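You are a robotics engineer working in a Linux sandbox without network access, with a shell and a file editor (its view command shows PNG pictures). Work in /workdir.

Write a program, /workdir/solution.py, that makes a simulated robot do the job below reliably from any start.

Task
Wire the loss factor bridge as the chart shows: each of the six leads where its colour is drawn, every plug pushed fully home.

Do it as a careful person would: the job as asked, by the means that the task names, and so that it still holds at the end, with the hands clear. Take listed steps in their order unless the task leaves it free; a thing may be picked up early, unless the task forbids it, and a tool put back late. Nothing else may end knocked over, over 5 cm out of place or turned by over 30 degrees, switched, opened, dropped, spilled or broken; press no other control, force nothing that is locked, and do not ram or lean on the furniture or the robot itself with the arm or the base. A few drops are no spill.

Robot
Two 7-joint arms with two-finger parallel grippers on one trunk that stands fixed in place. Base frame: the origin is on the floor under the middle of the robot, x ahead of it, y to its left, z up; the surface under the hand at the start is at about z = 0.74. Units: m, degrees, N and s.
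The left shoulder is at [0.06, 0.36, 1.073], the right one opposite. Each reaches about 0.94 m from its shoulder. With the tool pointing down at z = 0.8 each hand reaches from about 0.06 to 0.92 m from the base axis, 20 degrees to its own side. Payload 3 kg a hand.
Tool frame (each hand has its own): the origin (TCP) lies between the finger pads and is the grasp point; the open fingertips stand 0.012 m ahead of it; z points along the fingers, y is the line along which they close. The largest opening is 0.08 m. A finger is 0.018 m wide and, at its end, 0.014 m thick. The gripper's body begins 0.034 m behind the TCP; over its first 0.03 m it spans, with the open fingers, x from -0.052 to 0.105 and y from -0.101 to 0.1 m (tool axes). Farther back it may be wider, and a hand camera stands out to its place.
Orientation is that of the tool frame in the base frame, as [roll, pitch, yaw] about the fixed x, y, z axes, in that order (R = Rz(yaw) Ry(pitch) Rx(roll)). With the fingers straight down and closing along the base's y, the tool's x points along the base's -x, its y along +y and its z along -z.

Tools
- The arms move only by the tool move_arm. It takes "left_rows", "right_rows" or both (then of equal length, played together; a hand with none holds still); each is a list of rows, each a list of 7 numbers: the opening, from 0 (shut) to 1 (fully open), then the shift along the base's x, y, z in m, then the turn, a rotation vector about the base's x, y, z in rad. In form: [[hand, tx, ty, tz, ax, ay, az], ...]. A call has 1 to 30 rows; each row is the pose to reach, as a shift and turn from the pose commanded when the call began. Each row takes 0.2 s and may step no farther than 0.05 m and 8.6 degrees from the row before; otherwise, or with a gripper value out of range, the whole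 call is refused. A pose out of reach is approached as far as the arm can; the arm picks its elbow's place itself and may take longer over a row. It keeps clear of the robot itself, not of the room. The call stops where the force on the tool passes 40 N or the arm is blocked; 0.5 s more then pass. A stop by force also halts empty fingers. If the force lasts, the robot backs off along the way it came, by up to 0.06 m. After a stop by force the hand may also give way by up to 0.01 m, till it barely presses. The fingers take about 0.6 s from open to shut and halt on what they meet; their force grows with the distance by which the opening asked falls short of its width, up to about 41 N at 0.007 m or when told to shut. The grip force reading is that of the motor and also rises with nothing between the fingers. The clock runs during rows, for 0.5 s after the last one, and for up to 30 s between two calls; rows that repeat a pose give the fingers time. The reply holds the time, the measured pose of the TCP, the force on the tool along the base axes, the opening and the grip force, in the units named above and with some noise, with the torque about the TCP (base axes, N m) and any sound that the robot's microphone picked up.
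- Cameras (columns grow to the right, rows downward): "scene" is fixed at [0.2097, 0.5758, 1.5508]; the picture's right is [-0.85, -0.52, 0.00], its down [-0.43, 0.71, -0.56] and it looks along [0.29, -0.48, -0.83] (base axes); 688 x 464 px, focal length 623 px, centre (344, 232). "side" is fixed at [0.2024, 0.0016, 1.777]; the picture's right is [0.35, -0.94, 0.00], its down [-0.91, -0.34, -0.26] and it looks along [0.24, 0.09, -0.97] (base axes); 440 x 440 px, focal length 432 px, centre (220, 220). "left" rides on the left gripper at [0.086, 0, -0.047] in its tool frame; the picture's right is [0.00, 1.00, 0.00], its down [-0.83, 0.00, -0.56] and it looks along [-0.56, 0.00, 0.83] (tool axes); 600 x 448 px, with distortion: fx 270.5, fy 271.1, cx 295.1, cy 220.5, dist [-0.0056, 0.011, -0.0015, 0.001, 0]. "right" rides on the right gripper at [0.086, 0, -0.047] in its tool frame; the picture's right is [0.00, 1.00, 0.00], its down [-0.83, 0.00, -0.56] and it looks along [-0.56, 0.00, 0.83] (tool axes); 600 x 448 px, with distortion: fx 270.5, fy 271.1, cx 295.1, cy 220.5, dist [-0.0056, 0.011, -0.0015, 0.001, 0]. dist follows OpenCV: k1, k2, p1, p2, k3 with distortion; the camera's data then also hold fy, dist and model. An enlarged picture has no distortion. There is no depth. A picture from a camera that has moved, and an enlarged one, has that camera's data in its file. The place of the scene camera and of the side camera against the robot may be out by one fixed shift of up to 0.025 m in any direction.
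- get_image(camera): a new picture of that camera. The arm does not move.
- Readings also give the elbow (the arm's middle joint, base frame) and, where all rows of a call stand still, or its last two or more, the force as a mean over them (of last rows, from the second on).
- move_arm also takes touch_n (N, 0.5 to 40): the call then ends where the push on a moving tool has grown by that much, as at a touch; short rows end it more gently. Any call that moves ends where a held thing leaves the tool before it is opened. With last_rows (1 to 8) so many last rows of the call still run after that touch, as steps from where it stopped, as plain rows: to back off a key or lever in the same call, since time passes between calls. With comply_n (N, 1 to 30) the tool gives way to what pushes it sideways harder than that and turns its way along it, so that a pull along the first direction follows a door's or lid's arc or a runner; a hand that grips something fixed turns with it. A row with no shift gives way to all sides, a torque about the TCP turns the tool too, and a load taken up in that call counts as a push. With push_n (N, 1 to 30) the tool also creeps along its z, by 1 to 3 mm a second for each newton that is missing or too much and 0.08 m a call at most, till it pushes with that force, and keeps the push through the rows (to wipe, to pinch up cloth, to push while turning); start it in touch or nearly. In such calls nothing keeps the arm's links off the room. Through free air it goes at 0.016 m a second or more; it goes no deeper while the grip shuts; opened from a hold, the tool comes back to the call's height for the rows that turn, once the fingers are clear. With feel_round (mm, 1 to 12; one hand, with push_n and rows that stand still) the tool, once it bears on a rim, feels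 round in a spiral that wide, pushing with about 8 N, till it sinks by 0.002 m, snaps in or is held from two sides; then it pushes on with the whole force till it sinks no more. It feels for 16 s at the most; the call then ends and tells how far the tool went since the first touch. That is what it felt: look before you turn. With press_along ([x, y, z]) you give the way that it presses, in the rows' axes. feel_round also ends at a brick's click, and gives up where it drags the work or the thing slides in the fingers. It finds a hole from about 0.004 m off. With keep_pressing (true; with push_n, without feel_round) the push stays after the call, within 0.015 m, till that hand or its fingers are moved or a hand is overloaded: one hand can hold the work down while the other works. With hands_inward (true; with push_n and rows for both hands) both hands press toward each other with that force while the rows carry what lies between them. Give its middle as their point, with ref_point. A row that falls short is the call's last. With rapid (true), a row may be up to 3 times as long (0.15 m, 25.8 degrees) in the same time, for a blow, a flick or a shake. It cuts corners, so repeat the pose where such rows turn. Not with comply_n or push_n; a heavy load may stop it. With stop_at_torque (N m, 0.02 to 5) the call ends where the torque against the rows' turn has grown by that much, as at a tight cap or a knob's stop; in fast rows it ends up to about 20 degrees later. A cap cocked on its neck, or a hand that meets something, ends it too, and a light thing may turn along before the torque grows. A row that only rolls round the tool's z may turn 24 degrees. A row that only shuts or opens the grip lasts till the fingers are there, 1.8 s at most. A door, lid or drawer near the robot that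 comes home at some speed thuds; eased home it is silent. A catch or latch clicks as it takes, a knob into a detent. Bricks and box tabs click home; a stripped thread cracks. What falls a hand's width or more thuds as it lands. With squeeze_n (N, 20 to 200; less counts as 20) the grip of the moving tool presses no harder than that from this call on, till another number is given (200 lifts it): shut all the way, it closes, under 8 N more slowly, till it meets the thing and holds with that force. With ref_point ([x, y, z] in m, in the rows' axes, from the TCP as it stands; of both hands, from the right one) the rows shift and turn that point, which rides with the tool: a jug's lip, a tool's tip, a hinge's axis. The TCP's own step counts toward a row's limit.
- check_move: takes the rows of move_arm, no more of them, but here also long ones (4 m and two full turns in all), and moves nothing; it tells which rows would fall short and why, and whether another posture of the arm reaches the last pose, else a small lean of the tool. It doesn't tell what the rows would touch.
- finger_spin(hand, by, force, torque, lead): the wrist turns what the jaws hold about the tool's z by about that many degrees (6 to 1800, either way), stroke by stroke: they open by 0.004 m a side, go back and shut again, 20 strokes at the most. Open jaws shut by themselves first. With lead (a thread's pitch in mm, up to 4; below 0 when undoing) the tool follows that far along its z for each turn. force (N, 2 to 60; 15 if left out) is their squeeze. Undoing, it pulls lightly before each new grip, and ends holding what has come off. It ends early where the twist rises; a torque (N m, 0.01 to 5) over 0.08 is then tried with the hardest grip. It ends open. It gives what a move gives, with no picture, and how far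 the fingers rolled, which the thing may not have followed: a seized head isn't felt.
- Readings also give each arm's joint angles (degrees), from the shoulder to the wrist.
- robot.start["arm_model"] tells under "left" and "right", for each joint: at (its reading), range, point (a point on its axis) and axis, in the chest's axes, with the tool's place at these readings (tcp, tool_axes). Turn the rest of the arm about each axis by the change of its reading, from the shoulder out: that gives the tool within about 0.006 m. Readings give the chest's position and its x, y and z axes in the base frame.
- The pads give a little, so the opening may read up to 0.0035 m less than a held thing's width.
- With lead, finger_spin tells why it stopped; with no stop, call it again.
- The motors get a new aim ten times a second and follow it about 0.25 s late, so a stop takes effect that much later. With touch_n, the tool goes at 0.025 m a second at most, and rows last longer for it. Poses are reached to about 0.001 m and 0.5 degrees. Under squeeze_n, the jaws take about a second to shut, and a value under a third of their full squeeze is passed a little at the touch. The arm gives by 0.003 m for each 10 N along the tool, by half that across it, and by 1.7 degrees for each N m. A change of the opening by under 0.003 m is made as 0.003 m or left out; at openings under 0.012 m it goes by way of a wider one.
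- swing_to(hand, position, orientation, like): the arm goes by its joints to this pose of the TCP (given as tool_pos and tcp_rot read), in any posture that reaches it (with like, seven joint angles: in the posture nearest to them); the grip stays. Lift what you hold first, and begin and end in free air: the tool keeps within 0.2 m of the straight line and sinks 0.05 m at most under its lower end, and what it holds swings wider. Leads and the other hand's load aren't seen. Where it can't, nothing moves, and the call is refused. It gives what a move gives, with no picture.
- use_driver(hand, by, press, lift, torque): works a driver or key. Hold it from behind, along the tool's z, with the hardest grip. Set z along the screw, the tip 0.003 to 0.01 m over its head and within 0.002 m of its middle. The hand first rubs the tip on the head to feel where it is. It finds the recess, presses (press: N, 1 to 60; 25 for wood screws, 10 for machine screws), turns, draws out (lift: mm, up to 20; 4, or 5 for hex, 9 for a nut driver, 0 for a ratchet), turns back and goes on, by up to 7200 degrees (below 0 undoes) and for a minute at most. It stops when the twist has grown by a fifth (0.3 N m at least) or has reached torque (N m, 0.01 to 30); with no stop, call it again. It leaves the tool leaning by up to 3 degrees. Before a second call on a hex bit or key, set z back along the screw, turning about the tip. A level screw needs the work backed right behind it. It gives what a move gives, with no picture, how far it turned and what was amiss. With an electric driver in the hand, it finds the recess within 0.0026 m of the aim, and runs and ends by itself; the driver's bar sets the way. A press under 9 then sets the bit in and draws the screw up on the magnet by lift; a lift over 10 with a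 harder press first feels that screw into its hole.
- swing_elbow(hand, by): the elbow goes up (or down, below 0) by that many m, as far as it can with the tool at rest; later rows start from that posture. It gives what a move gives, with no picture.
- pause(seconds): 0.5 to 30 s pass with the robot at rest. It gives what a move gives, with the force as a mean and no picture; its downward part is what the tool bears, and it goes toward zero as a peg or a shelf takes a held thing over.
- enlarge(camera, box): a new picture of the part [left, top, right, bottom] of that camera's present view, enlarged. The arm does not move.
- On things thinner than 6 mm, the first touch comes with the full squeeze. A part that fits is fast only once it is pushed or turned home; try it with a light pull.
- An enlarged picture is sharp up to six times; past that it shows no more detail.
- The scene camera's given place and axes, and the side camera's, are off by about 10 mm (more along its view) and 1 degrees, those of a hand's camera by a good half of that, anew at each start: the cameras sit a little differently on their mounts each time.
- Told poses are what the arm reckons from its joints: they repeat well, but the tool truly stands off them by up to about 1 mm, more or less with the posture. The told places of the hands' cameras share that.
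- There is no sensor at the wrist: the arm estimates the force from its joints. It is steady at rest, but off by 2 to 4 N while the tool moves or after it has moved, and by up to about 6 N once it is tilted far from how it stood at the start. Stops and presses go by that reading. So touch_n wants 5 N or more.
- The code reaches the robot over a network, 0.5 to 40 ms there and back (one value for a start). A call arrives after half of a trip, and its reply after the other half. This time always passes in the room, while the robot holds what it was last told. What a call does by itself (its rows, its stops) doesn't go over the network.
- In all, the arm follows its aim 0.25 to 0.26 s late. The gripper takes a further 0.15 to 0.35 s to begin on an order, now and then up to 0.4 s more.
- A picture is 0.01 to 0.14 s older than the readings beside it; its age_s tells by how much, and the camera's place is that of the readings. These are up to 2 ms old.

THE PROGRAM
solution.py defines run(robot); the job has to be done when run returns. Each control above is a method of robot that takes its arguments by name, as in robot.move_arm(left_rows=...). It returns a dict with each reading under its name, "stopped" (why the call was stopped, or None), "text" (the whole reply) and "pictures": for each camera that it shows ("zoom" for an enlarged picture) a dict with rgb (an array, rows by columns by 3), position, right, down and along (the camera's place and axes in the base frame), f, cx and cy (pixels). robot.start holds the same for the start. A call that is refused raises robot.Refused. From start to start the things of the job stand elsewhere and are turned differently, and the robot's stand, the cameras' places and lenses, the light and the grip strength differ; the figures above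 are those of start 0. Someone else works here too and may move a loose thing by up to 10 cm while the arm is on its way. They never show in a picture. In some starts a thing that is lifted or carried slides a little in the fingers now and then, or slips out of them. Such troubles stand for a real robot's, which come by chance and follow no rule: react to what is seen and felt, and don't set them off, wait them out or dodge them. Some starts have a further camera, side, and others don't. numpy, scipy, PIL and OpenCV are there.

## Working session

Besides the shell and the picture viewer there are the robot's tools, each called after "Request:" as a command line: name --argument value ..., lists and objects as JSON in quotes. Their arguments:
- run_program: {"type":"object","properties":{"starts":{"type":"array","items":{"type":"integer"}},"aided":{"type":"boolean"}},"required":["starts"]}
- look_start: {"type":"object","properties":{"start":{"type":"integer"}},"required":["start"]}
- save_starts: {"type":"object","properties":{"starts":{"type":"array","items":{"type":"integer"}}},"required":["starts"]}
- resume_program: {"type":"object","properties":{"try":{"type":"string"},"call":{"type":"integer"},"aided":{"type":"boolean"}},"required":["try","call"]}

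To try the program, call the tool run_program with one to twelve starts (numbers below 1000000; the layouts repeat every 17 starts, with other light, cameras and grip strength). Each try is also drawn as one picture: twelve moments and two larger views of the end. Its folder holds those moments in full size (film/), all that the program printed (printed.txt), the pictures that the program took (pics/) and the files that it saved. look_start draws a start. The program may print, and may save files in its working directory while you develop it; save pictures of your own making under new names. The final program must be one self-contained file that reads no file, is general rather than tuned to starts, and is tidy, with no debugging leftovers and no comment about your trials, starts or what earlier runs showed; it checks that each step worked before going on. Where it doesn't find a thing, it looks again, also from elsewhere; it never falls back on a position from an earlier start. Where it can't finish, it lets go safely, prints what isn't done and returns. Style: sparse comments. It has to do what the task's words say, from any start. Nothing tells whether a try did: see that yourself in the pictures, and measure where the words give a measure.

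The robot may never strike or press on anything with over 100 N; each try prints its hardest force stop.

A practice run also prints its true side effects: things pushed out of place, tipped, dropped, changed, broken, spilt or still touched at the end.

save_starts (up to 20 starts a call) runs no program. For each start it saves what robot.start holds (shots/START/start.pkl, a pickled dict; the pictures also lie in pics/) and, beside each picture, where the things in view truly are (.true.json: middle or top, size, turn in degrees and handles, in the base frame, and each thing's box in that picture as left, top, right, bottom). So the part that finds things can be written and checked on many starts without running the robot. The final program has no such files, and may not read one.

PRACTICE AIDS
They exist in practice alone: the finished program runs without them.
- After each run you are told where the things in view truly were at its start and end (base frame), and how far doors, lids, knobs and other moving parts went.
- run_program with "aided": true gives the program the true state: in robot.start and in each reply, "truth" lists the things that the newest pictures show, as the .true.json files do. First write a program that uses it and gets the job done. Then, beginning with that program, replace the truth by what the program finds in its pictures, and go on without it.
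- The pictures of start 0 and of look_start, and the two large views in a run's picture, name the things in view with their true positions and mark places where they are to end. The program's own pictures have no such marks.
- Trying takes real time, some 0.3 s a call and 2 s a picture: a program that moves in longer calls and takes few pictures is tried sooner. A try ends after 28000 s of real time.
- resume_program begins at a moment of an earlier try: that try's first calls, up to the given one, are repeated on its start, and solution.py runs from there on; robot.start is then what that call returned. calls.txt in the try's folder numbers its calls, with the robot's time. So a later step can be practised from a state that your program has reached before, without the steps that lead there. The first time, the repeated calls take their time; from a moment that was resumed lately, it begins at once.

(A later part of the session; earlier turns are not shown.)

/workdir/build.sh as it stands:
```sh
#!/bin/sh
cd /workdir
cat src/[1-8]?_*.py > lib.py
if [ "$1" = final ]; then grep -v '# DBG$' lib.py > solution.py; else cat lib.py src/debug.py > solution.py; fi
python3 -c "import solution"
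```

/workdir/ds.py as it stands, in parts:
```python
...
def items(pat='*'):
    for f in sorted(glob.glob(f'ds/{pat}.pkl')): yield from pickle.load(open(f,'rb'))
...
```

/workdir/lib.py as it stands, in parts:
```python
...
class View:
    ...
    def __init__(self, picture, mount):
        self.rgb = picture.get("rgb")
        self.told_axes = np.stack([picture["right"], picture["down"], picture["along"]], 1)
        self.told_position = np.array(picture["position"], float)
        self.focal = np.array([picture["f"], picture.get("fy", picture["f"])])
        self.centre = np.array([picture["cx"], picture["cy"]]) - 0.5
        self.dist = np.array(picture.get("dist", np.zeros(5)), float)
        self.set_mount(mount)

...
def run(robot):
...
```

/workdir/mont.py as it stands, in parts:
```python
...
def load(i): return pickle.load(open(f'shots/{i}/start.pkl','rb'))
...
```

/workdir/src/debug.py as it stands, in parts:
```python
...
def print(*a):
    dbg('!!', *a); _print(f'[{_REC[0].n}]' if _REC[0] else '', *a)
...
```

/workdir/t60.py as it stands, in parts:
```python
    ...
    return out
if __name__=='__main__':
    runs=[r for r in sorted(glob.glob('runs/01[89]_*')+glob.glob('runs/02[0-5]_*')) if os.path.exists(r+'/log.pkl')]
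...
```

Request:
run_program --starts '[5019,7010,78,123,140,125,128,129]'

```text
start 5019: the program ran to its end; ended at 1439 s after 1048 calls; force stops 0; side effects: none; picture: runs/030_start5019/film.png
truly, at the start (base frame, m): yellow test lead middle [0.504, 0.42, 0.743]; yellow test plug middle [0.646, 0.438, 0.748], turned -96.0 degrees; yellow test plug middle [0.639, 0.373, 0.748], turned -96.0 degrees; red test lead middle [0.407, 0.169, 0.743]; red test plug middle [0.551, 0.191, 0.748], turned -94.0 degrees; red test plug middle [0.541, 0.124, 0.748], turned -89.0 degrees; black test lead middle [0.51, 0.148, 0.744]; black test plug middle [0.653, 0.14, 0.748], turned -106.0 degrees; black test plug middle [0.634, 0.077, 0.748], turned -99.0 degrees; green test lead middle [0.474, -0.021, 0.744]; green test plug middle [0.618, 0.021, 0.748], turned -86.0 degrees; green test plug middle [0.607, -0.035, 0.748], turned -78.0 degrees; red test lead middle [0.525, -0.107, 0.744]; red test plug middle [0.672, -0.1, 0.748], turned -99.0 degrees; red test plug middle [0.652, -0.163, 0.748], turned -92.0 degrees; blue test lead middle [0.425, -0.154, 0.743]
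truly, at the end (base frame, m): yellow test lead middle [0.576, -0.158, 0.757]; yellow test plug middle [0.711, -0.093, 0.78], turned -89.0 degrees; yellow test plug middle [0.711, -0.22, 0.78], turned -90.0 degrees; red test lead middle [0.597, 0.249, 0.757]; red test plug middle [0.711, 0.352, 0.78], turned -89.0 degrees; red test plug middle [0.711, 0.197, 0.78], turned -90.0 degrees; black test lead middle [0.597, 0.172, 0.755]; black test plug middle [0.711, 0.268, 0.78], turned -90.0 degrees; black test plug middle [0.711, 0.033, 0.78], turned -90.0 degrees; green test lead middle [0.578, 0.03, 0.755]; green test plug middle [0.711, 0.109, 0.78], turned -90.0 degrees; green test plug middle [0.711, -0.051, 0.78], turned -90.0 degrees; red test lead middle [0.605, -0.011, 0.758]; red test plug middle [0.711, 0.153, 0.78], turned -90.0 degrees; red test plug middle [0.711, -0.174, 0.78], turned -90.0 degrees; blue test lead middle [0.601, 0.146, 0.764]
[886] the yellow plug slipped out of the right hand
[1048] All six leads are wired.

start 7010: the program ran to its end; ended at 1267 s after 974 calls; force stops 0; side effects: none; picture: runs/030_start7010/film.png
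truly, at the start (base frame, m): yellow test lead middle [0.328, 0.258, 0.743]; yellow test plug middle [0.471, 0.256, 0.748], turned -104.0 degrees; yellow test plug middle [0.455, 0.193, 0.748], turned -103.0 degrees; red test lead middle [0.396, 0.159, 0.743]; red test plug middle [0.539, 0.168, 0.748], turned -99.0 degrees; red test plug middle [0.528, 0.103, 0.748], turned -100.0 degrees; black test lead middle [0.438, -0.052, 0.743]; black test plug middle [0.552, 0.034, 0.748], turned -66.0 degrees; black test plug middle [0.579, -0.026, 0.748], turned -66.0 degrees; green test lead middle [0.406, -0.202, 0.744]; green test plug middle [0.537, -0.143, 0.748], turned -79.0 degrees; green test plug middle [0.548, -0.206, 0.748], turned -80.0 degrees; red test lead middle [0.385, -0.263, 0.744]; red test plug middle [0.527, -0.252, 0.748], turned -98.0 degrees; red test plug middle [0.519, -0.318, 0.748], turned -99.0 degrees; blue test lead middle [0.411, -0.389, 0.743]
truly, at the end (base frame, m): yellow test lead middle [0.489, -0.314, 0.757]; yellow test plug middle [0.611, -0.37, 0.78], turned -90.0 degrees; yellow test plug middle [0.611, -0.243, 0.78], turned -90.0 degrees; red test lead middle [0.477, 0.123, 0.757]; red test plug middle [0.611, 0.202, 0.78], turned -90.0 degrees; red test plug middle [0.611, 0.047, 0.78], turned -90.0 degrees; black test lead middle [0.487, 0.001, 0.754]; black test plug middle [0.611, 0.118, 0.78], turned -90.0 degrees; black test plug middle [0.611, -0.117, 0.78], turned -90.0 degrees; green test lead middle [0.509, -0.093, 0.76]; green test plug middle [0.611, -0.041, 0.78], turned -90.0 degrees; green test plug middle [0.611, -0.201, 0.78], turned -90.0 degrees; red test lead middle [0.508, -0.158, 0.762]; red test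 plug middle [0.611, 0.003, 0.78], turned -89.0 degrees; red test plug middle [0.611, -0.324, 0.78], turned -91.0 degrees; blue test lead middle [0.501, -0.003, 0.763]
[436] the red plug slipped out of the right hand
[515] the red plug has slid too far in the fingers
[974] All six leads are wired.

start 78: the program ran to its end; ended at 1383 s after 1014 calls; force stops 0; side effects: none; picture: runs/030_start78/film.png
truly, at the start (base frame, m): yellow test lead middle [0.38, 0.196, 0.743]; yellow test plug middle [0.504, 0.268, 0.748], turned -73.0 degrees; yellow test plug middle [0.522, 0.204, 0.748], turned -72.0 degrees; red test lead middle [0.486, 0.215, 0.744]; red test plug middle [0.628, 0.215, 0.748], turned -104.0 degrees; red test plug middle [0.614, 0.15, 0.748], turned -104.0 degrees; black test lead middle [0.351, -0.026, 0.743]; black test plug middle [0.468, 0.032, 0.75], turned 126.0 degrees; black test plug middle [0.492, -0.021, 0.748], turned 86.0 degrees; green test lead middle [0.504, 0.064, 0.743]; green test plug middle [0.638, 0.015, 0.748], turned -123.0 degrees; green test plug middle [0.602, -0.04, 0.748], turned -123.0 degrees; red test lead middle [0.425, -0.149, 0.743]; red test plug middle [0.568, -0.158, 0.748], turned -106.0 degrees; red test plug middle [0.549, -0.221, 0.748], turned -106.0 degrees; blue test lead middle [0.52, -0.39, 0.743]
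truly, at the end (base frame, m): yellow test lead middle [0.528, -0.217, 0.755]; yellow test plug middle [0.661, -0.143, 0.78], turned -90.0 degrees; yellow test plug middle [0.661, -0.27, 0.78], turned -90.0 degrees; red test lead middle [0.528, 0.227, 0.756]; red test plug middle [0.661, 0.302, 0.78], turned -90.0 degrees; red test plug middle [0.661, 0.147, 0.78], turned -90.0 degrees; black test lead middle [0.558, 0.099, 0.76]; black test plug middle [0.661, 0.218, 0.78], turned 90.0 degrees; black test plug middle [0.661, -0.017, 0.78], turned 90.0 degrees; green test lead middle [0.528, -0.019, 0.755]; green test plug middle [0.661, 0.059, 0.78], turned -90.0 degrees; green test plug middle [0.661, -0.101, 0.78], turned -90.0 degrees; red test lead middle [0.554, -0.059, 0.761]; red test plug middle [0.661, 0.103, 0.78], turned -90.0 degrees; red test plug middle [0.661, -0.224, 0.78], turned -90.0 degrees; blue test lead middle [0.552, 0.1, 0.761]
[400] the fingers could not come down round the black lead
[917] the yellow plug does not sit well in the fingers
[1014] All six leads are wired.

start 123: the program ran to its end; ended at 1399 s after 1014 calls; force stops 0; side effects: none; picture: runs/030_start123/film.png
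truly, at the start (base frame, m): yellow test lead middle [0.504, 0.42, 0.743]; yellow test plug middle [0.646, 0.438, 0.748], turned -96.0 degrees; yellow test plug middle [0.639, 0.373, 0.748], turned -96.0 degrees; red test lead middle [0.407, 0.169, 0.743]; red test plug middle [0.551, 0.191, 0.748], turned -94.0 degrees; red test plug middle [0.541, 0.124, 0.748], turned -89.0 degrees; black test lead middle [0.51, 0.148, 0.744]; black test plug middle [0.653, 0.14, 0.748], turned -106.0 degrees; black test plug middle [0.634, 0.077, 0.748], turned -99.0 degrees; green test lead middle [0.474, -0.021, 0.744]; green test plug middle [0.618, 0.021, 0.748], turned -86.0 degrees; green test plug middle [0.607, -0.035, 0.748], turned -78.0 degrees; red test lead middle [0.525, -0.107, 0.744]; red test plug middle [0.672, -0.1, 0.748], turned -99.0 degrees; red test plug middle [0.652, -0.163, 0.748], turned -92.0 degrees; blue test lead middle [0.425, -0.154, 0.743]
truly, at the end (base frame, m): yellow test lead middle [0.576, -0.156, 0.757]; yellow test plug middle [0.711, -0.093, 0.78], turned -90.0 degrees; yellow test plug middle [0.711, -0.22, 0.78], turned -90.0 degrees; red test lead middle [0.597, 0.25, 0.758]; red test plug middle [0.711, 0.352, 0.78], turned -90.0 degrees; red test plug middle [0.711, 0.197, 0.78], turned -91.0 degrees; black test lead middle [0.596, 0.172, 0.756]; black test plug middle [0.711, 0.268, 0.78], turned -89.0 degrees; black test plug middle [0.711, 0.033, 0.78], turned -91.0 degrees; green test lead middle [0.578, 0.032, 0.755]; green test plug middle [0.711, 0.109, 0.78], turned -90.0 degrees; green test plug middle [0.711, -0.051, 0.78], turned -90.0 degrees; red test lead middle [0.604, -0.007, 0.758]; red test plug middle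 [0.711, 0.153, 0.78], turned -90.0 degrees; red test plug middle [0.711, -0.174, 0.78], turned -90.0 degrees; blue test lead middle [0.602, 0.147, 0.762]
[1014] All six leads are wired.

start 140: the program ran to its end; ended at 1511 s after 1098 calls; force stops 0; side effects: none; picture: runs/030_start140/film.png
truly, at the start (base frame, m): yellow test lead middle [0.504, 0.42, 0.743]; yellow test plug middle [0.646, 0.438, 0.748], turned -96.0 degrees; yellow test plug middle [0.639, 0.373, 0.748], turned -96.0 degrees; red test lead middle [0.407, 0.169, 0.743]; red test plug middle [0.551, 0.191, 0.748], turned -94.0 degrees; red test plug middle [0.541, 0.124, 0.748], turned -89.0 degrees; black test lead middle [0.51, 0.148, 0.744]; black test plug middle [0.653, 0.14, 0.748], turned -106.0 degrees; black test plug middle [0.634, 0.077, 0.748], turned -99.0 degrees; green test lead middle [0.474, -0.021, 0.744]; green test plug middle [0.618, 0.021, 0.748], turned -86.0 degrees; green test plug middle [0.607, -0.035, 0.748], turned -78.0 degrees; red test lead middle [0.525, -0.107, 0.744]; red test plug middle [0.672, -0.1, 0.748], turned -99.0 degrees; red test plug middle [0.652, -0.163, 0.748], turned -92.0 degrees; blue test lead middle [0.425, -0.154, 0.743]
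truly, at the end (base frame, m): yellow test lead middle [0.575, -0.152, 0.758]; yellow test plug middle [0.711, -0.093, 0.78], turned -90.0 degrees; yellow test plug middle [0.711, -0.22, 0.78], turned -90.0 degrees; red test lead middle [0.619, 0.239, 0.76]; red test plug middle [0.711, 0.352, 0.78], turned -89.0 degrees; red test plug middle [0.711, 0.197, 0.78], turned -91.0 degrees; black test lead middle [0.601, 0.176, 0.756]; black test plug middle [0.711, 0.268, 0.78], turned -90.0 degrees; black test plug middle [0.711, 0.033, 0.78], turned -91.0 degrees; green test lead middle [0.579, 0.037, 0.754]; green test plug middle [0.711, 0.109, 0.78], turned -90.0 degrees; green test plug middle [0.711, -0.051, 0.78], turned -90.0 degrees; red test lead middle [0.605, -0.011, 0.759]; red test plug middle [0.711, 0.153, 0.78], turned -90.0 degrees; red test plug middle [0.711, -0.174, 0.78], turned -90.0 degrees; blue test lead middle [0.602, 0.147, 0.761]
[173] the red plug slipped out of the left hand
[933] the yellow plug slipped out of the left hand
[1098] All six leads are wired.

start 125: the program ran to its end; ended at 1197 s after 922 calls; force stops 0; side effects: none; picture: runs/030_start125/film.png
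truly, at the start (base frame, m): yellow test lead middle [0.328, 0.258, 0.743]; yellow test plug middle [0.471, 0.256, 0.748], turned -104.0 degrees; yellow test plug middle [0.455, 0.193, 0.748], turned -103.0 degrees; red test lead middle [0.396, 0.159, 0.743]; red test plug middle [0.539, 0.168, 0.748], turned -99.0 degrees; red test plug middle [0.528, 0.103, 0.748], turned -100.0 degrees; black test lead middle [0.438, -0.052, 0.743]; black test plug middle [0.552, 0.034, 0.748], turned -66.0 degrees; black test plug middle [0.579, -0.026, 0.748], turned -66.0 degrees; green test lead middle [0.406, -0.202, 0.744]; green test plug middle [0.537, -0.143, 0.748], turned -79.0 degrees; green test plug middle [0.548, -0.206, 0.748], turned -80.0 degrees; red test lead middle [0.385, -0.263, 0.744]; red test plug middle [0.527, -0.252, 0.748], turned -98.0 degrees; red test plug middle [0.519, -0.318, 0.748], turned -99.0 degrees; blue test lead middle [0.411, -0.389, 0.743]
truly, at the end (base frame, m): yellow test lead middle [0.475, -0.308, 0.758]; yellow test plug middle [0.611, -0.243, 0.78], turned -90.0 degrees; yellow test plug middle [0.611, -0.37, 0.78], turned -90.0 degrees; red test lead middle [0.477, 0.126, 0.756]; red test plug middle [0.611, 0.202, 0.78], turned -90.0 degrees; red test plug middle [0.611, 0.047, 0.78], turned -90.0 degrees; black test lead middle [0.487, 0.002, 0.755]; black test plug middle [0.611, 0.118, 0.78], turned -90.0 degrees; black test plug middle [0.611, -0.117, 0.78], turned -90.0 degrees; green test lead middle [0.509, -0.092, 0.761]; green test plug middle [0.611, -0.041, 0.78], turned -90.0 degrees; green test plug middle [0.611, -0.201, 0.78], turned -90.0 degrees; red test lead middle [0.508, -0.157, 0.764]; red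 test plug middle [0.611, 0.003, 0.78], turned -89.0 degrees; red test plug middle [0.611, -0.324, 0.78], turned -91.0 degrees; blue test lead middle [0.501, -0.004, 0.763]
[922] All six leads are wired.

start 128: the program ran to its end; ended at 1490 s after 1137 calls; force stops 0; side effects: none; picture: runs/030_start128/film.png
truly, at the start (base frame, m): yellow test lead middle [0.447, 0.439, 0.743]; yellow test plug middle [0.585, 0.401, 0.748], turned -119.0 degrees; yellow test plug middle [0.553, 0.343, 0.748], turned -119.0 degrees; red test lead middle [0.436, 0.174, 0.745]; red test plug middle [0.544, 0.257, 0.748], turned -71.0 degrees; red test plug middle [0.582, 0.204, 0.748], turned -66.0 degrees; black test lead middle [0.441, 0.125, 0.744]; black test plug middle [0.577, 0.077, 0.748], turned -120.0 degrees; black test plug middle [0.545, 0.029, 0.748], turned -118.0 degrees; green test lead middle [0.413, -0.053, 0.743]; green test plug middle [0.553, -0.022, 0.748], turned -91.0 degrees; green test plug middle [0.552, -0.088, 0.748], turned -91.0 degrees; red test lead middle [0.4, -0.191, 0.743]; red test plug middle [0.539, -0.158, 0.748], turned -90.0 degrees; red test plug middle [0.539, -0.224, 0.748], turned -90.0 degrees; blue test lead middle [0.484, -0.312, 0.743]
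truly, at the end (base frame, m): yellow test lead middle [0.489, -0.197, 0.757]; yellow test plug middle [0.611, -0.27, 0.78], turned -90.0 degrees; yellow test plug middle [0.611, -0.143, 0.78], turned -90.0 degrees; red test lead middle [0.477, 0.221, 0.757]; red test plug middle [0.611, 0.302, 0.78], turned -90.0 degrees; red test plug middle [0.611, 0.147, 0.78], turned -90.0 degrees; black test lead middle [0.49, 0.109, 0.754]; black test plug middle [0.611, 0.218, 0.78], turned -90.0 degrees; black test plug middle [0.611, -0.017, 0.78], turned -90.0 degrees; green test lead middle [0.478, -0.025, 0.755]; green test plug middle [0.611, 0.059, 0.78], turned -90.0 degrees; green test plug middle [0.611, -0.101, 0.78], turned -90.0 degrees; red test lead middle [0.504, -0.059, 0.76]; red test plug middle [0.611, 0.103, 0.78], turned -90.0 degrees; red test plug middle [0.611, -0.224, 0.78], turned -90.0 degrees; blue test lead middle [0.501, 0.094, 0.765]
[879] the left arm did not get through: stopped in row 4 (left hand): the force on the tool changed by as much as was asked; the commanded pose now lies on the row's line, as far along as the tool got
[1137] All six leads are wired.

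start 129: the program ran to its end; ended at 1208 s after 891 calls; force stops 0; side effects: none; picture: runs/030_start129/film.png
truly, at the start (base frame, m): yellow test lead middle [0.38, 0.196, 0.743]; yellow test plug middle [0.504, 0.268, 0.748], turned -73.0 degrees; yellow test plug middle [0.522, 0.204, 0.748], turned -72.0 degrees; red test lead middle [0.486, 0.215, 0.744]; red test plug middle [0.628, 0.215, 0.748], turned -104.0 degrees; red test plug middle [0.614, 0.15, 0.748], turned -104.0 degrees; black test lead middle [0.351, -0.026, 0.743]; black test plug middle [0.468, 0.032, 0.75], turned 126.0 degrees; black test plug middle [0.492, -0.021, 0.748], turned 86.0 degrees; green test lead middle [0.504, 0.064, 0.743]; green test plug middle [0.638, 0.015, 0.748], turned -123.0 degrees; green test plug middle [0.602, -0.04, 0.748], turned -123.0 degrees; red test lead middle [0.425, -0.149, 0.743]; red test plug middle [0.568, -0.158, 0.748], turned -106.0 degrees; red test plug middle [0.549, -0.221, 0.748], turned -106.0 degrees; blue test lead middle [0.52, -0.39, 0.743]
truly, at the end (base frame, m): yellow test lead middle [0.527, -0.209, 0.757]; yellow test plug middle [0.661, -0.143, 0.78], turned -91.0 degrees; yellow test plug middle [0.661, -0.27, 0.78], turned -90.0 degrees; red test lead middle [0.528, 0.228, 0.756]; red test plug middle [0.661, 0.302, 0.78], turned -90.0 degrees; red test plug middle [0.661, 0.147, 0.78], turned -90.0 degrees; black test lead middle [0.561, 0.103, 0.761]; black test plug middle [0.661, 0.218, 0.78], turned 90.0 degrees; black test plug middle [0.661, -0.017, 0.78], turned 90.0 degrees; green test lead middle [0.528, -0.022, 0.755]; green test plug middle [0.661, 0.059, 0.78], turned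 -90.0 degrees; green test plug middle [0.661, -0.101, 0.78], turned -90.0 degrees; red test lead middle [0.553, -0.058, 0.761]; red test plug middle [0.661, 0.103, 0.78], turned -89.0 degrees; red test plug middle [0.661, -0.224, 0.78], turned -90.0 degrees; blue test lead middle [0.552, 0.097, 0.76]
[891] All six leads are wired.
```

```bash
cd /workdir; grep -c "fall short" runs/030_*/dbg.txt | tr '\n' ' '; echo; grep -h "Traceback\|blocked\|REFUSED\|UNPLUG\|lost posture" runs/030_*/dbg.txt | cut -c1-160; grep -c PULL runs/030_*/dbg.txt | tr '\n' ' '; echo; for d in runs/030_*; do grep seated $d/dbg.txt | tail -12 | sed 's/.*seated \([0-9]*\) \[ *\([-0-9.]*\) .*/\1:\2/' | tr '\n' ' '; echo; done; ./build.sh final && grep -c "dbg\|DBG" solution.py; python3 tidy.py | cut -c1-120; cp solution.py final_v2.py; diff final_v1.py final_v2.py | grep -c '^[<>]'
```

```text
runs/030_start123/dbg.txt:0 runs/030_start125/dbg.txt:0 runs/030_start128/dbg.txt:0 runs/030_start129/dbg.txt:0 runs/030_start140/dbg.txt:0 runs/030_start5019/dbg.txt:0 runs/030_start7010/dbg.txt:0 runs/030_start78/dbg.txt:0 
runs/030_start123/dbg.txt:3 runs/030_start125/dbg.txt:1 runs/030_start128/dbg.txt:2 runs/030_start129/dbg.txt:1 runs/030_start140/dbg.txt:3 runs/030_start5019/dbg.txt:3 runs/030_start7010/dbg.txt:0 runs/030_start78/dbg.txt:2 
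0:0. 1:0.1 2:0.2 3:0.4 4:0.9 5:0.9 6:1.4 9:2. 11:0.5 10:0.6 8:0.2 7:0.3 
0:0.6 1:0.6 2:0.8 3:0.7 11:0.3 10:-0.1 9:0.1 8:0. 7:0. 6:0. 5:-0.2 4:-0.1 
0:0.8 1:0.5 2:0.7 3:0.4 5:0.6 6:0.2 9:-0.1 11:0.2 10:0.6 8:0.3 7:0.4 4:0.3 
0:0.2 1:0.2 2:0.2 3:0.2 5:0.3 11:1. 10:0.9 9:0.4 8:0. 7:-0.2 6:-0.2 4:-1. 
0:0.5 1:0.6 2:0.4 3:0.3 4:-0.3 5:0.2 6:-0.1 9:-0.4 11:0.3 10:0.5 8:0.6 7:0.5 
0:0.8 1:0.3 2:0.3 3:0.2 4:-0. 5:-0. 6:0.1 9:-0.3 11:0.4 10:0.3 8:0.5 7:0.4 
0:0.6 1:0.6 2:0.5 3:0.5 11:1.4 10:0.1 9:0.5 8:0.1 7:0.3 6:-0.3 5:-0.4 4:-0.1 
0:0.6 1:0.5 2:0.3 3:0.1 5:0.1 11:0.4 10:0.3 9:0.3 8:0.4 7:0.4 6:0.4 4:-0.2 
0
never read: []
unused in pose_for {'side'}
1713 lines
['# The sockets from left to right: capacitor 0-2, source 3-5, bridge 6-9, specimen 10-11.', "# Views of the sockets for
26
```

Request:
run_program --starts '[20020,20021,20022,20023,20024,20025,20026,20027,20028,20029,20030,20031]'

```text
start 20020: the program ran to its end; ended at 1177 s after 878 calls; force stops 0; side effects: none; picture: runs/031_start20020/film.png
truly, at the start (base frame, m): yellow test lead middle [0.373, 0.375, 0.744]; yellow test plug middle [0.513, 0.408, 0.748], turned -90.0 degrees; yellow test plug middle [0.512, 0.341, 0.748], turned -90.0 degrees; red test lead middle [0.433, 0.315, 0.743]; red test plug middle [0.573, 0.285, 0.748], turned -115.0 degrees; red test plug middle [0.545, 0.225, 0.748], turned -115.0 degrees; black test lead middle [0.318, 0.038, 0.743]; black test plug middle [0.458, 0.065, 0.748], turned -92.0 degrees; black test plug middle [0.456, -0.001, 0.748], turned -92.0 degrees; green test lead middle [0.423, -0.035, 0.744]; green test plug middle [0.558, 0.009, 0.748], turned -86.0 degrees; green test plug middle [0.563, -0.057, 0.748], turned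 -86.0 degrees; red test lead middle [0.427, -0.164, 0.743]; red test plug middle [0.566, -0.128, 0.748], turned -89.0 degrees; red test plug middle [0.567, -0.194, 0.748], turned -89.0 degrees; blue test lead middle [0.391, -0.264, 0.743]
truly, at the end (base frame, m): yellow test lead middle [0.476, -0.154, 0.757]; yellow test plug middle [0.611, -0.093, 0.78], turned -90.0 degrees; yellow test plug middle [0.611, -0.22, 0.78], turned -90.0 degrees; red test lead middle [0.478, 0.27, 0.755]; red test plug middle [0.611, 0.352, 0.78], turned -90.0 degrees; red test plug middle [0.611, 0.197, 0.779], turned -90.0 degrees; black test lead middle [0.486, 0.151, 0.756]; black test plug middle [0.611, 0.268, 0.78], turned -90.0 degrees; black test plug middle [0.611, 0.033, 0.78], turned -90.0 degrees; green test lead middle [0.48, 0.041, 0.755]; green test plug middle [0.611, 0.109, 0.78], turned -90.0 degrees; green test plug middle [0.611, -0.051, 0.78], turned -90.0 degrees; red test lead middle [0.504, -0.01, 0.761]; red test plug middle [0.611, 0.153, 0.78], turned -90.0 degrees; red test plug middle [0.611, -0.174, 0.78], turned -90.0 degrees; blue test lead middle [0.501, 0.147, 0.763]
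All six leads are wired.

start 20021: the program ran to its end; ended at 1292 s after 974 calls; force stops 1, the hardest at 40 N; side effects: none; picture: runs/031_start20021/film.png
truly, at the start (base frame, m): yellow test lead middle [0.503, 0.28, 0.743]; yellow test plug middle [0.611, 0.374, 0.748], turned -62.0 degrees; yellow test plug middle [0.642, 0.315, 0.748], turned -62.0 degrees; red test lead middle [0.394, 0.121, 0.743]; red test plug middle [0.533, 0.159, 0.748], turned -88.0 degrees; red test plug middle [0.535, 0.093, 0.748], turned -88.0 degrees; black test lead middle [0.262, -0.036, 0.743]; black test plug middle [0.413, -0.023, 0.748], turned -98.0 degrees; black test plug middle [0.385, -0.089, 0.748], turned -93.0 degrees; green test lead middle [0.338, -0.085, 0.743]; green test plug middle [0.482, -0.079, 0.748], turned -100.0 degrees; green test plug middle [0.469, -0.143, 0.748], turned -102.0 degrees; red test lead middle [0.356, -0.205, 0.743]; red test plug middle [0.498, -0.186, 0.748], turned -96.0 degrees; red test plug middle [0.492, -0.252, 0.748], turned -96.0 degrees; blue test lead middle [0.402, -0.502, 0.743]
truly, at the end (base frame, m): yellow test lead middle [0.425, -0.254, 0.765]; yellow test plug middle [0.561, -0.32, 0.78], turned 90.0 degrees; yellow test plug middle [0.561, -0.193, 0.78], turned 90.0 degrees; red test lead middle [0.427, 0.175, 0.756]; red test plug middle [0.561, 0.252, 0.78], turned -90.0 degrees; red test plug middle [0.561, 0.097, 0.78], turned -90.0 degrees; black test lead middle [0.435, 0.05, 0.757]; black test plug middle [0.561, 0.168, 0.78], turned -90.0 degrees; black test plug middle [0.561, -0.067, 0.78], turned -90.0 degrees; green test lead middle [0.43, -0.061, 0.754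]; green test plug middle [0.561, 0.009, 0.78], turned -90.0 degrees; green test plug middle [0.561, -0.151, 0.78], turned -90.0 degrees; red test lead middle [0.455, -0.111, 0.759]; red test plug middle [0.561, 0.053, 0.78], turned -90.0 degrees; red test plug middle [0.561, -0.274, 0.78], turned -90.0 degrees; blue test lead middle [0.451, 0.048, 0.761]
the yellow plug has slid too far in the fingers
All six leads are wired.

start 20022: the program ran to its end; ended at 1429 s after 1069 calls; force stops 0; side effects: none; picture: runs/031_start20022/film.png
truly, at the start (base frame, m): yellow test lead middle [0.316, 0.458, 0.743]; yellow test plug middle [0.457, 0.453, 0.748], turned -107.0 degrees; yellow test plug middle [0.445, 0.392, 0.748], turned -106.0 degrees; red test lead middle [0.427, 0.398, 0.743]; red test plug middle [0.564, 0.352, 0.748], turned -121.0 degrees; red test plug middle [0.528, 0.297, 0.748], turned -120.0 degrees; black test lead middle [0.427, 0.229, 0.743]; black test plug middle [0.57, 0.237, 0.748], turned -100.0 degrees; black test plug middle [0.558, 0.172, 0.748], turned -100.0 degrees; green test lead middle [0.386, 0.0, 0.743]; green test plug middle [0.512, 0.067, 0.748], turned -75.0 degrees; green test plug middle [0.529, 0.004, 0.748], turned -75.0 degrees; red test lead middle [0.439, -0.105, 0.744]; red test plug middle [0.57, -0.046, 0.748], turned -79.0 degrees; red test plug middle [0.582, -0.111, 0.748], turned -79.0 degrees; blue test lead middle [0.342, -0.145, 0.743]
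truly, at the end (base frame, m): yellow test lead middle [0.475, -0.108, 0.759]; yellow test plug middle [0.611, -0.043, 0.78], turned -89.0 degrees; yellow test plug middle [0.611, -0.17, 0.78], turned -90.0 degrees; red test lead middle [0.477, 0.323, 0.757]; red test plug middle [0.611, 0.402, 0.78], turned -90.0 degrees; red test plug middle [0.611, 0.247, 0.78], turned -90.0 degrees; black test lead middle [0.487, 0.201, 0.755]; black test plug middle [0.611, 0.318, 0.78], turned -90.0 degrees; black test plug middle [0.611, 0.083, 0.78], turned -90.0 degrees; green test lead middle [0.478, 0.08, 0.755]; green test plug middle [0.611, 0.159, 0.78], turned -90.0 degrees; green test plug middle [0.611, -0.001, 0.78], turned -90.0 degrees; red test lead middle [0.504, 0.039, 0.761]; red test plug middle [0.611, 0.203, 0.78], turned -90.0 degrees; red test plug middle [0.611, -0.124, 0.78], turned -90.0 degrees; blue test lead middle [0.516, 0.201, 0.765]
All six leads are wired.

start 20023: the program ran to its end; ended at 1206 s after 887 calls; force stops 0; side effects: none; picture: runs/031_start20023/film.png
truly, at the start (base frame, m): yellow test lead middle [0.4, 0.41, 0.743]; yellow test plug middle [0.535, 0.362, 0.748], turned -123.0 degrees; yellow test plug middle [0.499, 0.307, 0.748], turned -123.0 degrees; red test lead middle [0.419, 0.267, 0.743]; red test plug middle [0.558, 0.23, 0.748], turned -118.0 degrees; red test plug middle [0.527, 0.172, 0.748], turned -118.0 degrees; black test lead middle [0.49, 0.012, 0.743]; black test plug middle [0.613, 0.085, 0.748], turned -73.0 degrees; black test plug middle [0.633, 0.022, 0.748], turned -73.0 degrees; green test lead middle [0.48, -0.076, 0.743]; green test plug middle [0.614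, -0.026, 0.748], turned -83.0 degrees; green test plug middle [0.622, -0.091, 0.748], turned -83.0 degrees; red test lead middle [0.465, -0.219, 0.743]; red test plug middle [0.606, -0.174, 0.748], turned -83.0 degrees; red test plug middle [0.601, -0.24, 0.748], turned -84.0 degrees; blue test lead middle [0.37, -0.31, 0.743]
truly, at the end (base frame, m): yellow test lead middle [0.525, -0.209, 0.758]; yellow test plug middle [0.661, -0.143, 0.78], turned -90.0 degrees; yellow test plug middle [0.661, -0.27, 0.78], turned -90.0 degrees; red test lead middle [0.527, 0.226, 0.756]; red test plug middle [0.661, 0.302, 0.78], turned -90.0 degrees; red test plug middle [0.661, 0.147, 0.78], turned -90.0 degrees; black test lead middle [0.535, 0.097, 0.757]; black test plug middle [0.661, 0.218, 0.78], turned -90.0 degrees; black test plug middle [0.661, -0.017, 0.78], turned -90.0 degrees; green test lead middle [0.528, -0.019, 0.755]; green test plug middle [0.661, 0.059, 0.78], turned -90.0 degrees; green test plug middle [0.661, -0.101, 0.78], turned -90.0 degrees; red test lead middle [0.553, -0.059, 0.761]; red test plug middle [0.661, 0.103, 0.78], turned -90.0 degrees; red test plug middle [0.661, -0.224, 0.78], turned -90.0 degrees; blue test lead middle [0.551, 0.096, 0.762]
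All six leads are wired.

start 20024: the program ran to its end; ended at 1213 s after 901 calls; force stops 0; side effects: none; picture: runs/031_start20024/film.png
truly, at the start (base frame, m): yellow test lead middle [0.285, 0.208, 0.74]; yellow test plug middle [0.424, 0.237, 0.748], turned -92.0 degrees; yellow test plug middle [0.423, 0.171, 0.748], turned -92.0 degrees; red test lead middle [0.441, 0.174, 0.743]; red test plug middle [0.575, 0.226, 0.748], turned -82.0 degrees; red test plug middle [0.584, 0.16, 0.748], turned -82.0 degrees; black test lead middle [0.318, -0.012, 0.743]; black test plug middle [0.46, -0.032, 0.748], turned -111.0 degrees; black test plug middle [0.436, -0.094, 0.748], turned -111.0 degrees; green test lead middle [0.426, -0.104, 0.743]; green test plug middle [0.553, -0.038, 0.748], turned -76.0 degrees; green test plug middle [0.569, -0.102, 0.748], turned -76.0 degrees; red test lead middle [0.415, -0.199, 0.743]; red test plug middle [0.556, -0.173, 0.748], turned -92.0 degrees; red test plug middle [0.553, -0.239, 0.748], turned -92.0 degrees; blue test lead middle [0.39, -0.337, 0.743]
truly, at the end (base frame, m): yellow test lead middle [0.476, -0.247, 0.766]; yellow test plug middle [0.611, -0.32, 0.78], turned 90.0 degrees; yellow test plug middle [0.611, -0.193, 0.78], turned 90.0 degrees; red test lead middle [0.478, 0.177, 0.757]; red test plug middle [0.611, 0.252, 0.78], turned -89.0 degrees; red test plug middle [0.611, 0.097, 0.78], turned -90.0 degrees; black test lead middle [0.485, 0.05, 0.757]; black test plug middle [0.611, 0.168, 0.78], turned -90.0 degrees; black test plug middle [0.611, -0.067, 0.78], turned -90.0 degrees; green test lead middle [0.48, -0.062, 0.754]; green test plug middle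 [0.611, 0.009, 0.78], turned -90.0 degrees; green test plug middle [0.611, -0.151, 0.78], turned -91.0 degrees; red test lead middle [0.504, -0.11, 0.76]; red test plug middle [0.611, 0.053, 0.78], turned -89.0 degrees; red test plug middle [0.611, -0.274, 0.78], turned -90.0 degrees; blue test lead middle [0.501, 0.047, 0.762]
the yellow plug slipped out of the right hand
All six leads are wired.

start 20025: the program ran to its end; ended at 1196 s after 889 calls; force stops 0; side effects: none; picture: runs/031_start20025/film.png
truly, at the start (base frame, m): yellow test lead middle [0.482, 0.314, 0.743]; yellow test plug middle [0.596, 0.403, 0.748], turned -64.0 degrees; yellow test plug middle [0.62, 0.342, 0.748], turned -64.0 degrees; red test lead middle [0.365, 0.231, 0.744]; red test plug middle [0.507, 0.255, 0.748], turned -95.0 degrees; red test plug middle [0.5, 0.184, 0.748], turned -95.0 degrees; black test lead middle [0.392, 0.116, 0.743]; black test plug middle [0.534, 0.1, 0.748], turned -110.0 degrees; black test plug middle [0.511, 0.038, 0.748], turned -110.0 degrees; green test lead middle [0.389, -0.035, 0.743]; green test plug middle [0.532, -0.026, 0.748], turned -100.0 degrees; green test plug middle [0.521, -0.091, 0.748], turned -100.0 degrees; red test lead middle [0.438, -0.249, 0.744]; red test plug middle [0.555, -0.166, 0.748], turned -68.0 degrees; red test plug middle [0.58, -0.228, 0.748], turned -68.0 degrees; blue test lead middle [0.474, -0.322, 0.744]
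truly, at the end (base frame, m): yellow test lead middle [0.476, -0.207, 0.77]; yellow test plug middle [0.611, -0.27, 0.78], turned 90.0 degrees; yellow test plug middle [0.611, -0.143, 0.78], turned 90.0 degrees; red test lead middle [0.477, 0.226, 0.758]; red test plug middle [0.611, 0.302, 0.78], turned -90.0 degrees; red test plug middle [0.611, 0.147, 0.78], turned -90.0 degrees; black test lead middle [0.485, 0.101, 0.758]; black test plug middle [0.611, 0.218, 0.78], turned -90.0 degrees; black test plug middle [0.611, -0.017, 0.78], turned -90.0 degrees; green test lead middle [0.478, -0.022, 0.755]; green test plug middle [0.611, 0.059, 0.78], turned -90.0 degrees; green test plug middle [0.611, -0.101, 0.78], turned -90.0 degrees; red test lead middle [0.505, -0.061, 0.765]; red test plug middle [0.611, 0.103, 0.78], turned -90.0 degrees; red test plug middle [0.611, -0.224, 0.78], turned -90.0 degrees; blue test lead middle [0.501, 0.108, 0.764]
All six leads are wired.

start 20026: the program ran to its end; ended at 1143 s after 873 calls; force stops 0; side effects: none; picture: runs/031_start20026/film.png
truly, at the start (base frame, m): yellow test lead middle [0.393, 0.399, 0.743]; yellow test plug middle [0.536, 0.4, 0.748], turned -103.0 degrees; yellow test plug middle [0.521, 0.336, 0.748], turned -103.0 degrees; red test lead middle [0.433, 0.141, 0.743]; red test plug middle [0.549, 0.226, 0.748], turned -67.0 degrees; red test plug middle [0.575, 0.165, 0.748], turned -67.0 degrees; black test lead middle [0.371, 0.09, 0.744]; black test plug middle [0.512, 0.118, 0.748], turned -92.0 degrees; black test plug middle [0.51, 0.052, 0.748], turned -92.0 degrees; green test lead middle [0.371, -0.104, 0.743]; green test plug middle [0.498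, -0.037, 0.748], turned -76.0 degrees; green test plug middle [0.514, -0.101, 0.748], turned -76.0 degrees; red test lead middle [0.407, -0.256, 0.743]; red test plug middle [0.523, -0.173, 0.748], turned -68.0 degrees; red test plug middle [0.548, -0.234, 0.748], turned -68.0 degrees; blue test lead middle [0.477, -0.404, 0.743]
truly, at the end (base frame, m): yellow test lead middle [0.476, -0.207, 0.758]; yellow test plug middle [0.611, -0.143, 0.78], turned -90.0 degrees; yellow test plug middle [0.611, -0.27, 0.78], turned -90.0 degrees; red test lead middle [0.477, 0.226, 0.756]; red test plug middle [0.611, 0.302, 0.78], turned -90.0 degrees; red test plug middle [0.611, 0.147, 0.78], turned -90.0 degrees; black test lead middle [0.485, 0.099, 0.756]; black test plug middle [0.611, 0.218, 0.78], turned -90.0 degrees; black test plug middle [0.611, -0.017, 0.78], turned -90.0 degrees; green test lead middle [0.478, -0.026, 0.756]; green test plug middle [0.611, 0.059, 0.78], turned -90.0 degrees; green test plug middle [0.611, -0.101, 0.78], turned -90.0 degrees; red test lead middle [0.503, -0.059, 0.761]; red test plug middle [0.611, 0.103, 0.78], turned -90.0 degrees; red test plug middle [0.611, -0.224, 0.78], turned -90.0 degrees; blue test lead middle [0.501, 0.097, 0.762]
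the yellow plug slipped out of the left hand
All six leads are wired.

start 20027: the program ran to its end; ended at 1115 s after 803 calls; force stops 0; side effects: none; picture: runs/031_start20027/film.png
truly, at the start (base frame, m): yellow test lead middle [0.529, 0.282, 0.743]; yellow test plug middle [0.672, 0.275, 0.748], turned -106.0 degrees; yellow test plug middle [0.653, 0.212, 0.748], turned -106.0 degrees; red test lead middle [0.497, 0.034, 0.743]; red test plug middle [0.617, 0.116, 0.748], turned -67.0 degrees; red test plug middle [0.638, 0.054, 0.748], turned -70.0 degrees; black test lead middle [0.448, -0.048, 0.744]; black test plug middle [0.591, -0.018, 0.748], turned -82.0 degrees; black test plug middle [0.584, -0.072, 0.748], turned -90.0 degrees; green test lead middle [0.52, -0.069, 0.743]; green test plug middle [0.661, -0.044, 0.748], turned -93.0 degrees; green test plug middle [0.658, -0.11, 0.748], turned -93.0 degrees; red test lead middle [0.532, -0.249, 0.743]; red test plug middle [0.67, -0.209, 0.748], turned -87.0 degrees; red test plug middle [0.673, -0.275, 0.748], turned -87.0 degrees; blue test lead middle [0.506, -0.439, 0.743]
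truly, at the end (base frame, m): yellow test lead middle [0.575, -0.308, 0.758]; yellow test plug middle [0.711, -0.243, 0.78], turned -90.0 degrees; yellow test plug middle [0.711, -0.37, 0.78], turned -90.0 degrees; red test lead middle [0.577, 0.126, 0.756]; red test plug middle [0.711, 0.202, 0.78], turned -90.0 degrees; red test plug middle [0.711, 0.047, 0.78], turned -90.0 degrees; black test lead middle [0.585, -0.001, 0.757]; black test plug middle [0.711, 0.118, 0.78], turned -90.0 degrees; black test plug middle [0.711, -0.117, 0.78], turned -90.0 degrees; green test lead middle [0.578, -0.116, 0.755]; green test plug middle [0.711, -0.041, 0.78], turned -90.0 degrees; green test plug middle [0.711, -0.201, 0.78], turned -90.0 degrees; red test lead middle [0.603, -0.161, 0.759]; red test plug middle [0.711, 0.003, 0.78], turned -90.0 degrees; red test plug middle [0.711, -0.324, 0.78], turned -90.0 degrees; blue test lead middle [0.601, -0.003, 0.761]
All six leads are wired.

start 20028: the program ran to its end; ended at 1343 s after 985 calls; force stops 0; side effects: none; picture: runs/031_start20028/film.png
truly, at the start (base frame, m): yellow test lead middle [0.324, 0.406, 0.743]; yellow test plug middle [0.467, 0.402, 0.748], turned -105.0 degrees; yellow test plug middle [0.45, 0.339, 0.748], turned -104.0 degrees; red test lead middle [0.447, 0.29, 0.743]; red test plug middle [0.584, 0.333, 0.748], turned -86.0 degrees; red test plug middle [0.589, 0.267, 0.748], turned -86.0 degrees; black test lead middle [0.402, 0.107, 0.743]; black test plug middle [0.522, 0.191, 0.748], turned -71.0 degrees; black test plug middle [0.54, 0.125, 0.748], turned -65.0 degrees; green test lead middle [0.432, 0.077, 0.744]; green test plug middle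 [0.576, 0.082, 0.748], turned -101.0 degrees; green test plug middle [0.562, 0.016, 0.748], turned -104.0 degrees; red test lead middle [0.365, -0.162, 0.743]; red test plug middle [0.489, -0.091, 0.748], turned -73.0 degrees; red test plug middle [0.508, -0.154, 0.748], turned -73.0 degrees; blue test lead middle [0.332, -0.261, 0.743]
truly, at the end (base frame, m): yellow test lead middle [0.476, -0.155, 0.757]; yellow test plug middle [0.611, -0.093, 0.78], turned -90.0 degrees; yellow test plug middle [0.611, -0.22, 0.78], turned -90.0 degrees; red test lead middle [0.479, 0.268, 0.755]; red test plug middle [0.611, 0.352, 0.78], turned -90.0 degrees; red test plug middle [0.611, 0.197, 0.78], turned -90.0 degrees; black test lead middle [0.489, 0.146, 0.756]; black test plug middle [0.611, 0.268, 0.78], turned -90.0 degrees; black test plug middle [0.611, 0.033, 0.78], turned -90.0 degrees; green test lead middle [0.478, 0.026, 0.756]; green test plug middle [0.611, 0.109, 0.78], turned -90.0 degrees; green test plug middle [0.611, -0.051, 0.78], turned -90.0 degrees; red test lead middle [0.503, -0.008, 0.761]; red test plug middle [0.611, 0.153, 0.78], turned -90.0 degrees; red test plug middle [0.611, -0.174, 0.78], turned -90.0 degrees; blue test lead middle [0.502, 0.146, 0.761]
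All six leads are wired.

start 20029: the program ran to its end; ended at 1200 s after 928 calls; force stops 0; side effects: none; picture: runs/031_start20029/film.png
truly, at the start (base frame, m): yellow test lead middle [0.435, 0.385, 0.743]; yellow test plug middle [0.575, 0.415, 0.748], turned -91.0 degrees; yellow test plug middle [0.573, 0.349, 0.748], turned -91.0 degrees; red test lead middle [0.358, 0.298, 0.743]; red test plug middle [0.497, 0.262, 0.748], turned -118.0 degrees; red test plug middle [0.466, 0.204, 0.748], turned -118.0 degrees; black test lead middle [0.429, 0.118, 0.744]; black test plug middle [0.569, 0.155, 0.748], turned -87.0 degrees; black test plug middle [0.569, 0.093, 0.748], turned -89.0 degrees; green test lead middle [0.402, 0.049, 0.744]; green test plug middle [0.541, 0.033, 0.748], turned -107.0 degrees; green test plug middle [0.527, -0.025, 0.748], turned -107.0 degrees; red test lead middle [0.439, -0.092, 0.743]; red test plug middle [0.581, -0.111, 0.748], turned -111.0 degrees; red test plug middle [0.558, -0.173, 0.748], turned -111.0 degrees; blue test lead middle [0.35, -0.281, 0.743]
truly, at the end (base frame, m): yellow test lead middle [0.476, -0.16, 0.758]; yellow test plug middle [0.611, -0.093, 0.78], turned -90.0 degrees; yellow test plug middle [0.611, -0.22, 0.78], turned -90.0 degrees; red test lead middle [0.477, 0.276, 0.756]; red test plug middle [0.611, 0.352, 0.78], turned -90.0 degrees; red test plug middle [0.611, 0.197, 0.78], turned -90.0 degrees; black test lead middle [0.506, 0.124, 0.777]; black test plug middle [0.611, 0.268, 0.78], turned -89.0 degrees; black test plug middle [0.611, 0.033, 0.78], turned -90.0 degrees; green test lead middle [0.501, 0.044, 0.78]; green test plug middle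 [0.611, -0.051, 0.78], turned -90.0 degrees; green test plug middle [0.611, 0.109, 0.78], turned -90.0 degrees; red test lead middle [0.505, -0.015, 0.76]; red test plug middle [0.611, 0.153, 0.78], turned -90.0 degrees; red test plug middle [0.611, -0.174, 0.78], turned -90.0 degrees; blue test lead middle [0.503, 0.14, 0.761]
All six leads are wired.

start 20030: the program ran to its end; ended at 1348 s after 957 calls; force stops 0; side effects: none; picture: runs/031_start20030/film.png
truly, at the start (base frame, m): yellow test lead middle [0.504, 0.42, 0.743]; yellow test plug middle [0.646, 0.438, 0.748], turned -96.0 degrees; yellow test plug middle [0.639, 0.373, 0.748], turned -96.0 degrees; red test lead middle [0.407, 0.169, 0.743]; red test plug middle [0.551, 0.191, 0.748], turned -94.0 degrees; red test plug middle [0.541, 0.124, 0.748], turned -89.0 degrees; black test lead middle [0.51, 0.148, 0.744]; black test plug middle [0.653, 0.14, 0.748], turned -106.0 degrees; black test plug middle [0.634, 0.077, 0.748], turned -99.0 degrees; green test lead middle [0.474, -0.021, 0.744]; green test plug middle [0.618, 0.021, 0.748], turned -86.0 degrees; green test plug middle [0.607, -0.035, 0.748], turned -78.0 degrees; red test lead middle [0.525, -0.107, 0.744]; red test plug middle [0.672, -0.1, 0.748], turned -99.0 degrees; red test plug middle [0.652, -0.163, 0.748], turned -92.0 degrees; blue test lead middle [0.425, -0.154, 0.743]
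truly, at the end (base frame, m): yellow test lead middle [0.575, -0.159, 0.76]; yellow test plug middle [0.711, -0.093, 0.78], turned -90.0 degrees; yellow test plug middle [0.711, -0.22, 0.78], turned -90.0 degrees; red test lead middle [0.62, 0.238, 0.761]; red test plug middle [0.711, 0.352, 0.78], turned -89.0 degrees; red test plug middle [0.711, 0.197, 0.78], turned -91.0 degrees; black test lead middle [0.602, 0.176, 0.757]; black test plug middle [0.711, 0.268, 0.78], turned -90.0 degrees; black test plug middle [0.711, 0.033, 0.78], turned -91.0 degrees; green test lead middle [0.596, -0.004, 0.755]; green test plug middle [0.711, 0.109, 0.78], turned -90.0 degrees; green test plug middle [0.711, -0.051, 0.78], turned -90.0 degrees; red test lead middle [0.603, -0.012, 0.764]; red test plug middle [0.71, 0.152, 0.78], turned -89.0 degrees; red test plug middle [0.711, -0.174, 0.78], turned -90.0 degrees; blue test lead middle [0.601, 0.147, 0.763]
All six leads are wired.

start 20031: the program ran to its end; ended at 1238 s after 894 calls; force stops 0; side effects: none; picture: runs/031_start20031/film.png
truly, at the start (base frame, m): yellow test lead middle [0.403, 0.393, 0.743]; yellow test plug middle [0.546, 0.399, 0.748], turned -101.0 degrees; yellow test plug middle [0.533, 0.335, 0.748], turned -101.0 degrees; red test lead middle [0.496, 0.256, 0.743]; red test plug middle [0.637, 0.281, 0.748], turned -93.0 degrees; red test plug middle [0.634, 0.215, 0.748], turned -93.0 degrees; black test lead middle [0.41, 0.097, 0.743]; black test plug middle [0.545, 0.145, 0.748], turned -84.0 degrees; black test plug middle [0.553, 0.08, 0.748], turned -84.0 degrees; green test lead middle [0.42, -0.023, 0.743]; green test plug middle [0.555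, 0.025, 0.748], turned -84.0 degrees; green test plug middle [0.562, -0.04, 0.748], turned -84.0 degrees; red test lead middle [0.418, -0.185, 0.743]; red test plug middle [0.53, -0.096, 0.748], turned -64.0 degrees; red test plug middle [0.558, -0.155, 0.748], turned -66.0 degrees; blue test lead middle [0.565, -0.252, 0.743]
truly, at the end (base frame, m): yellow test lead middle [0.525, -0.158, 0.758]; yellow test plug middle [0.661, -0.093, 0.78], turned -90.0 degrees; yellow test plug middle [0.661, -0.22, 0.78], turned -90.0 degrees; red test lead middle [0.527, 0.276, 0.756]; red test plug middle [0.661, 0.352, 0.78], turned -90.0 degrees; red test plug middle [0.661, 0.197, 0.78], turned -90.0 degrees; black test lead middle [0.535, 0.151, 0.757]; black test plug middle [0.661, 0.268, 0.78], turned -90.0 degrees; black test plug middle [0.661, 0.033, 0.78], turned -90.0 degrees; green test lead middle [0.528, 0.028, 0.755]; green test plug middle [0.661, 0.109, 0.78], turned -90.0 degrees; green test plug middle [0.661, -0.051, 0.78], turned -90.0 degrees; red test lead middle [0.553, -0.008, 0.761]; red test plug middle [0.661, 0.153, 0.78], turned -90.0 degrees; red test plug middle [0.661, -0.174, 0.78], turned -90.0 degrees; blue test lead middle [0.551, 0.147, 0.762]
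All six leads are wired.
```

```bash
cd /workdir; cat > fin.py <<'E'
import glob,json,sys,numpy as np,cv2
import lib
ROW={0:(.626,.302),1:(.726,.202),2:(.626,.352),3:(.626,.352),4:(.726,.352),5:(.676,.352),6:(.626,.202),7:(.676,.352),8:(.726,.402),9:(.626,.302),10:(.676,.302),11:(.626,.352),12:(.576,.252),13:(.626,.402),14:(.676,.302),15:(.626,.252),16:(.626,.302)}
def last(run):
    x,y0=ROW[int(run.split('start')[1])%17]; out={}
    for f in sorted(glob.glob(run+'/pics/*_zoom.json'),key=lambda f:int(f.split('/')[-1].split('_')[0])):
        j=json.load(open(f)); p=np.array(j['position'])
        if abs(p[2]-0.94)<0.03 and abs(p[0]-x)<0.03 and j['along'][2]<-0.95:
            k=np.argmin(abs(y0-0.286+lib.SOCKET_SPOTS-p[1])); out.setdefault(int(k),[]).append(f[:-5]+'.png')
    return out
def crop(f,lab,w=160,h=110,z=1.0):
    im=cv2.imread(f); H,W=im.shape[:2]
    c=cv2.resize(im[:int(0.62*H/z),int(W/2-0.33*W/z):int(W/2+0.33*W/z)],(w,h),interpolation=cv2.INTER_AREA)
    cv2.putText(c,lab,(2,h-4),0,0.4,(0,255,255),1); return c
if __name__=='__main__':
    t=[crop(last(r)[k][-1],f'{r[-5:]}:{k}') for r in sorted(glob.glob(f'runs/{sys.argv[1]}_*')) for k in (1,7)]
    t+=[t[0]*0]*(-len(t)%8)
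    cv2.imwrite('v/a.png',np.vstack([np.hstack(t[i:i+8]) for i in range(0,len(t),8)]))
E
python3 fin.py 031 && python3 - <<'E'
from fin import *
L=last('runs/031_start20030'); print({k:[f.split('/')[-1][:3] for f in v] for k,v in L.items()})
cv2.imwrite('v/b.png',np.hstack([crop(f,l,400,275) for f,l in ((L[4][0],'4 first'),(L[4][-1],'4 last'),(L[3][-1],'3 last'))]))
E
```

```text
{0: ['227', '978'], 3: ['299', '986'], 2: ['344', '982'], 5: ['385', '990'], 6: ['441', '992'], 8: ['489', '101'], 4: ['564', '988'], 10: ['629', '100'], 7: ['735', '101'], 1: ['787', '980'], 11: ['909', '100'], 9: ['967', '100']}
```

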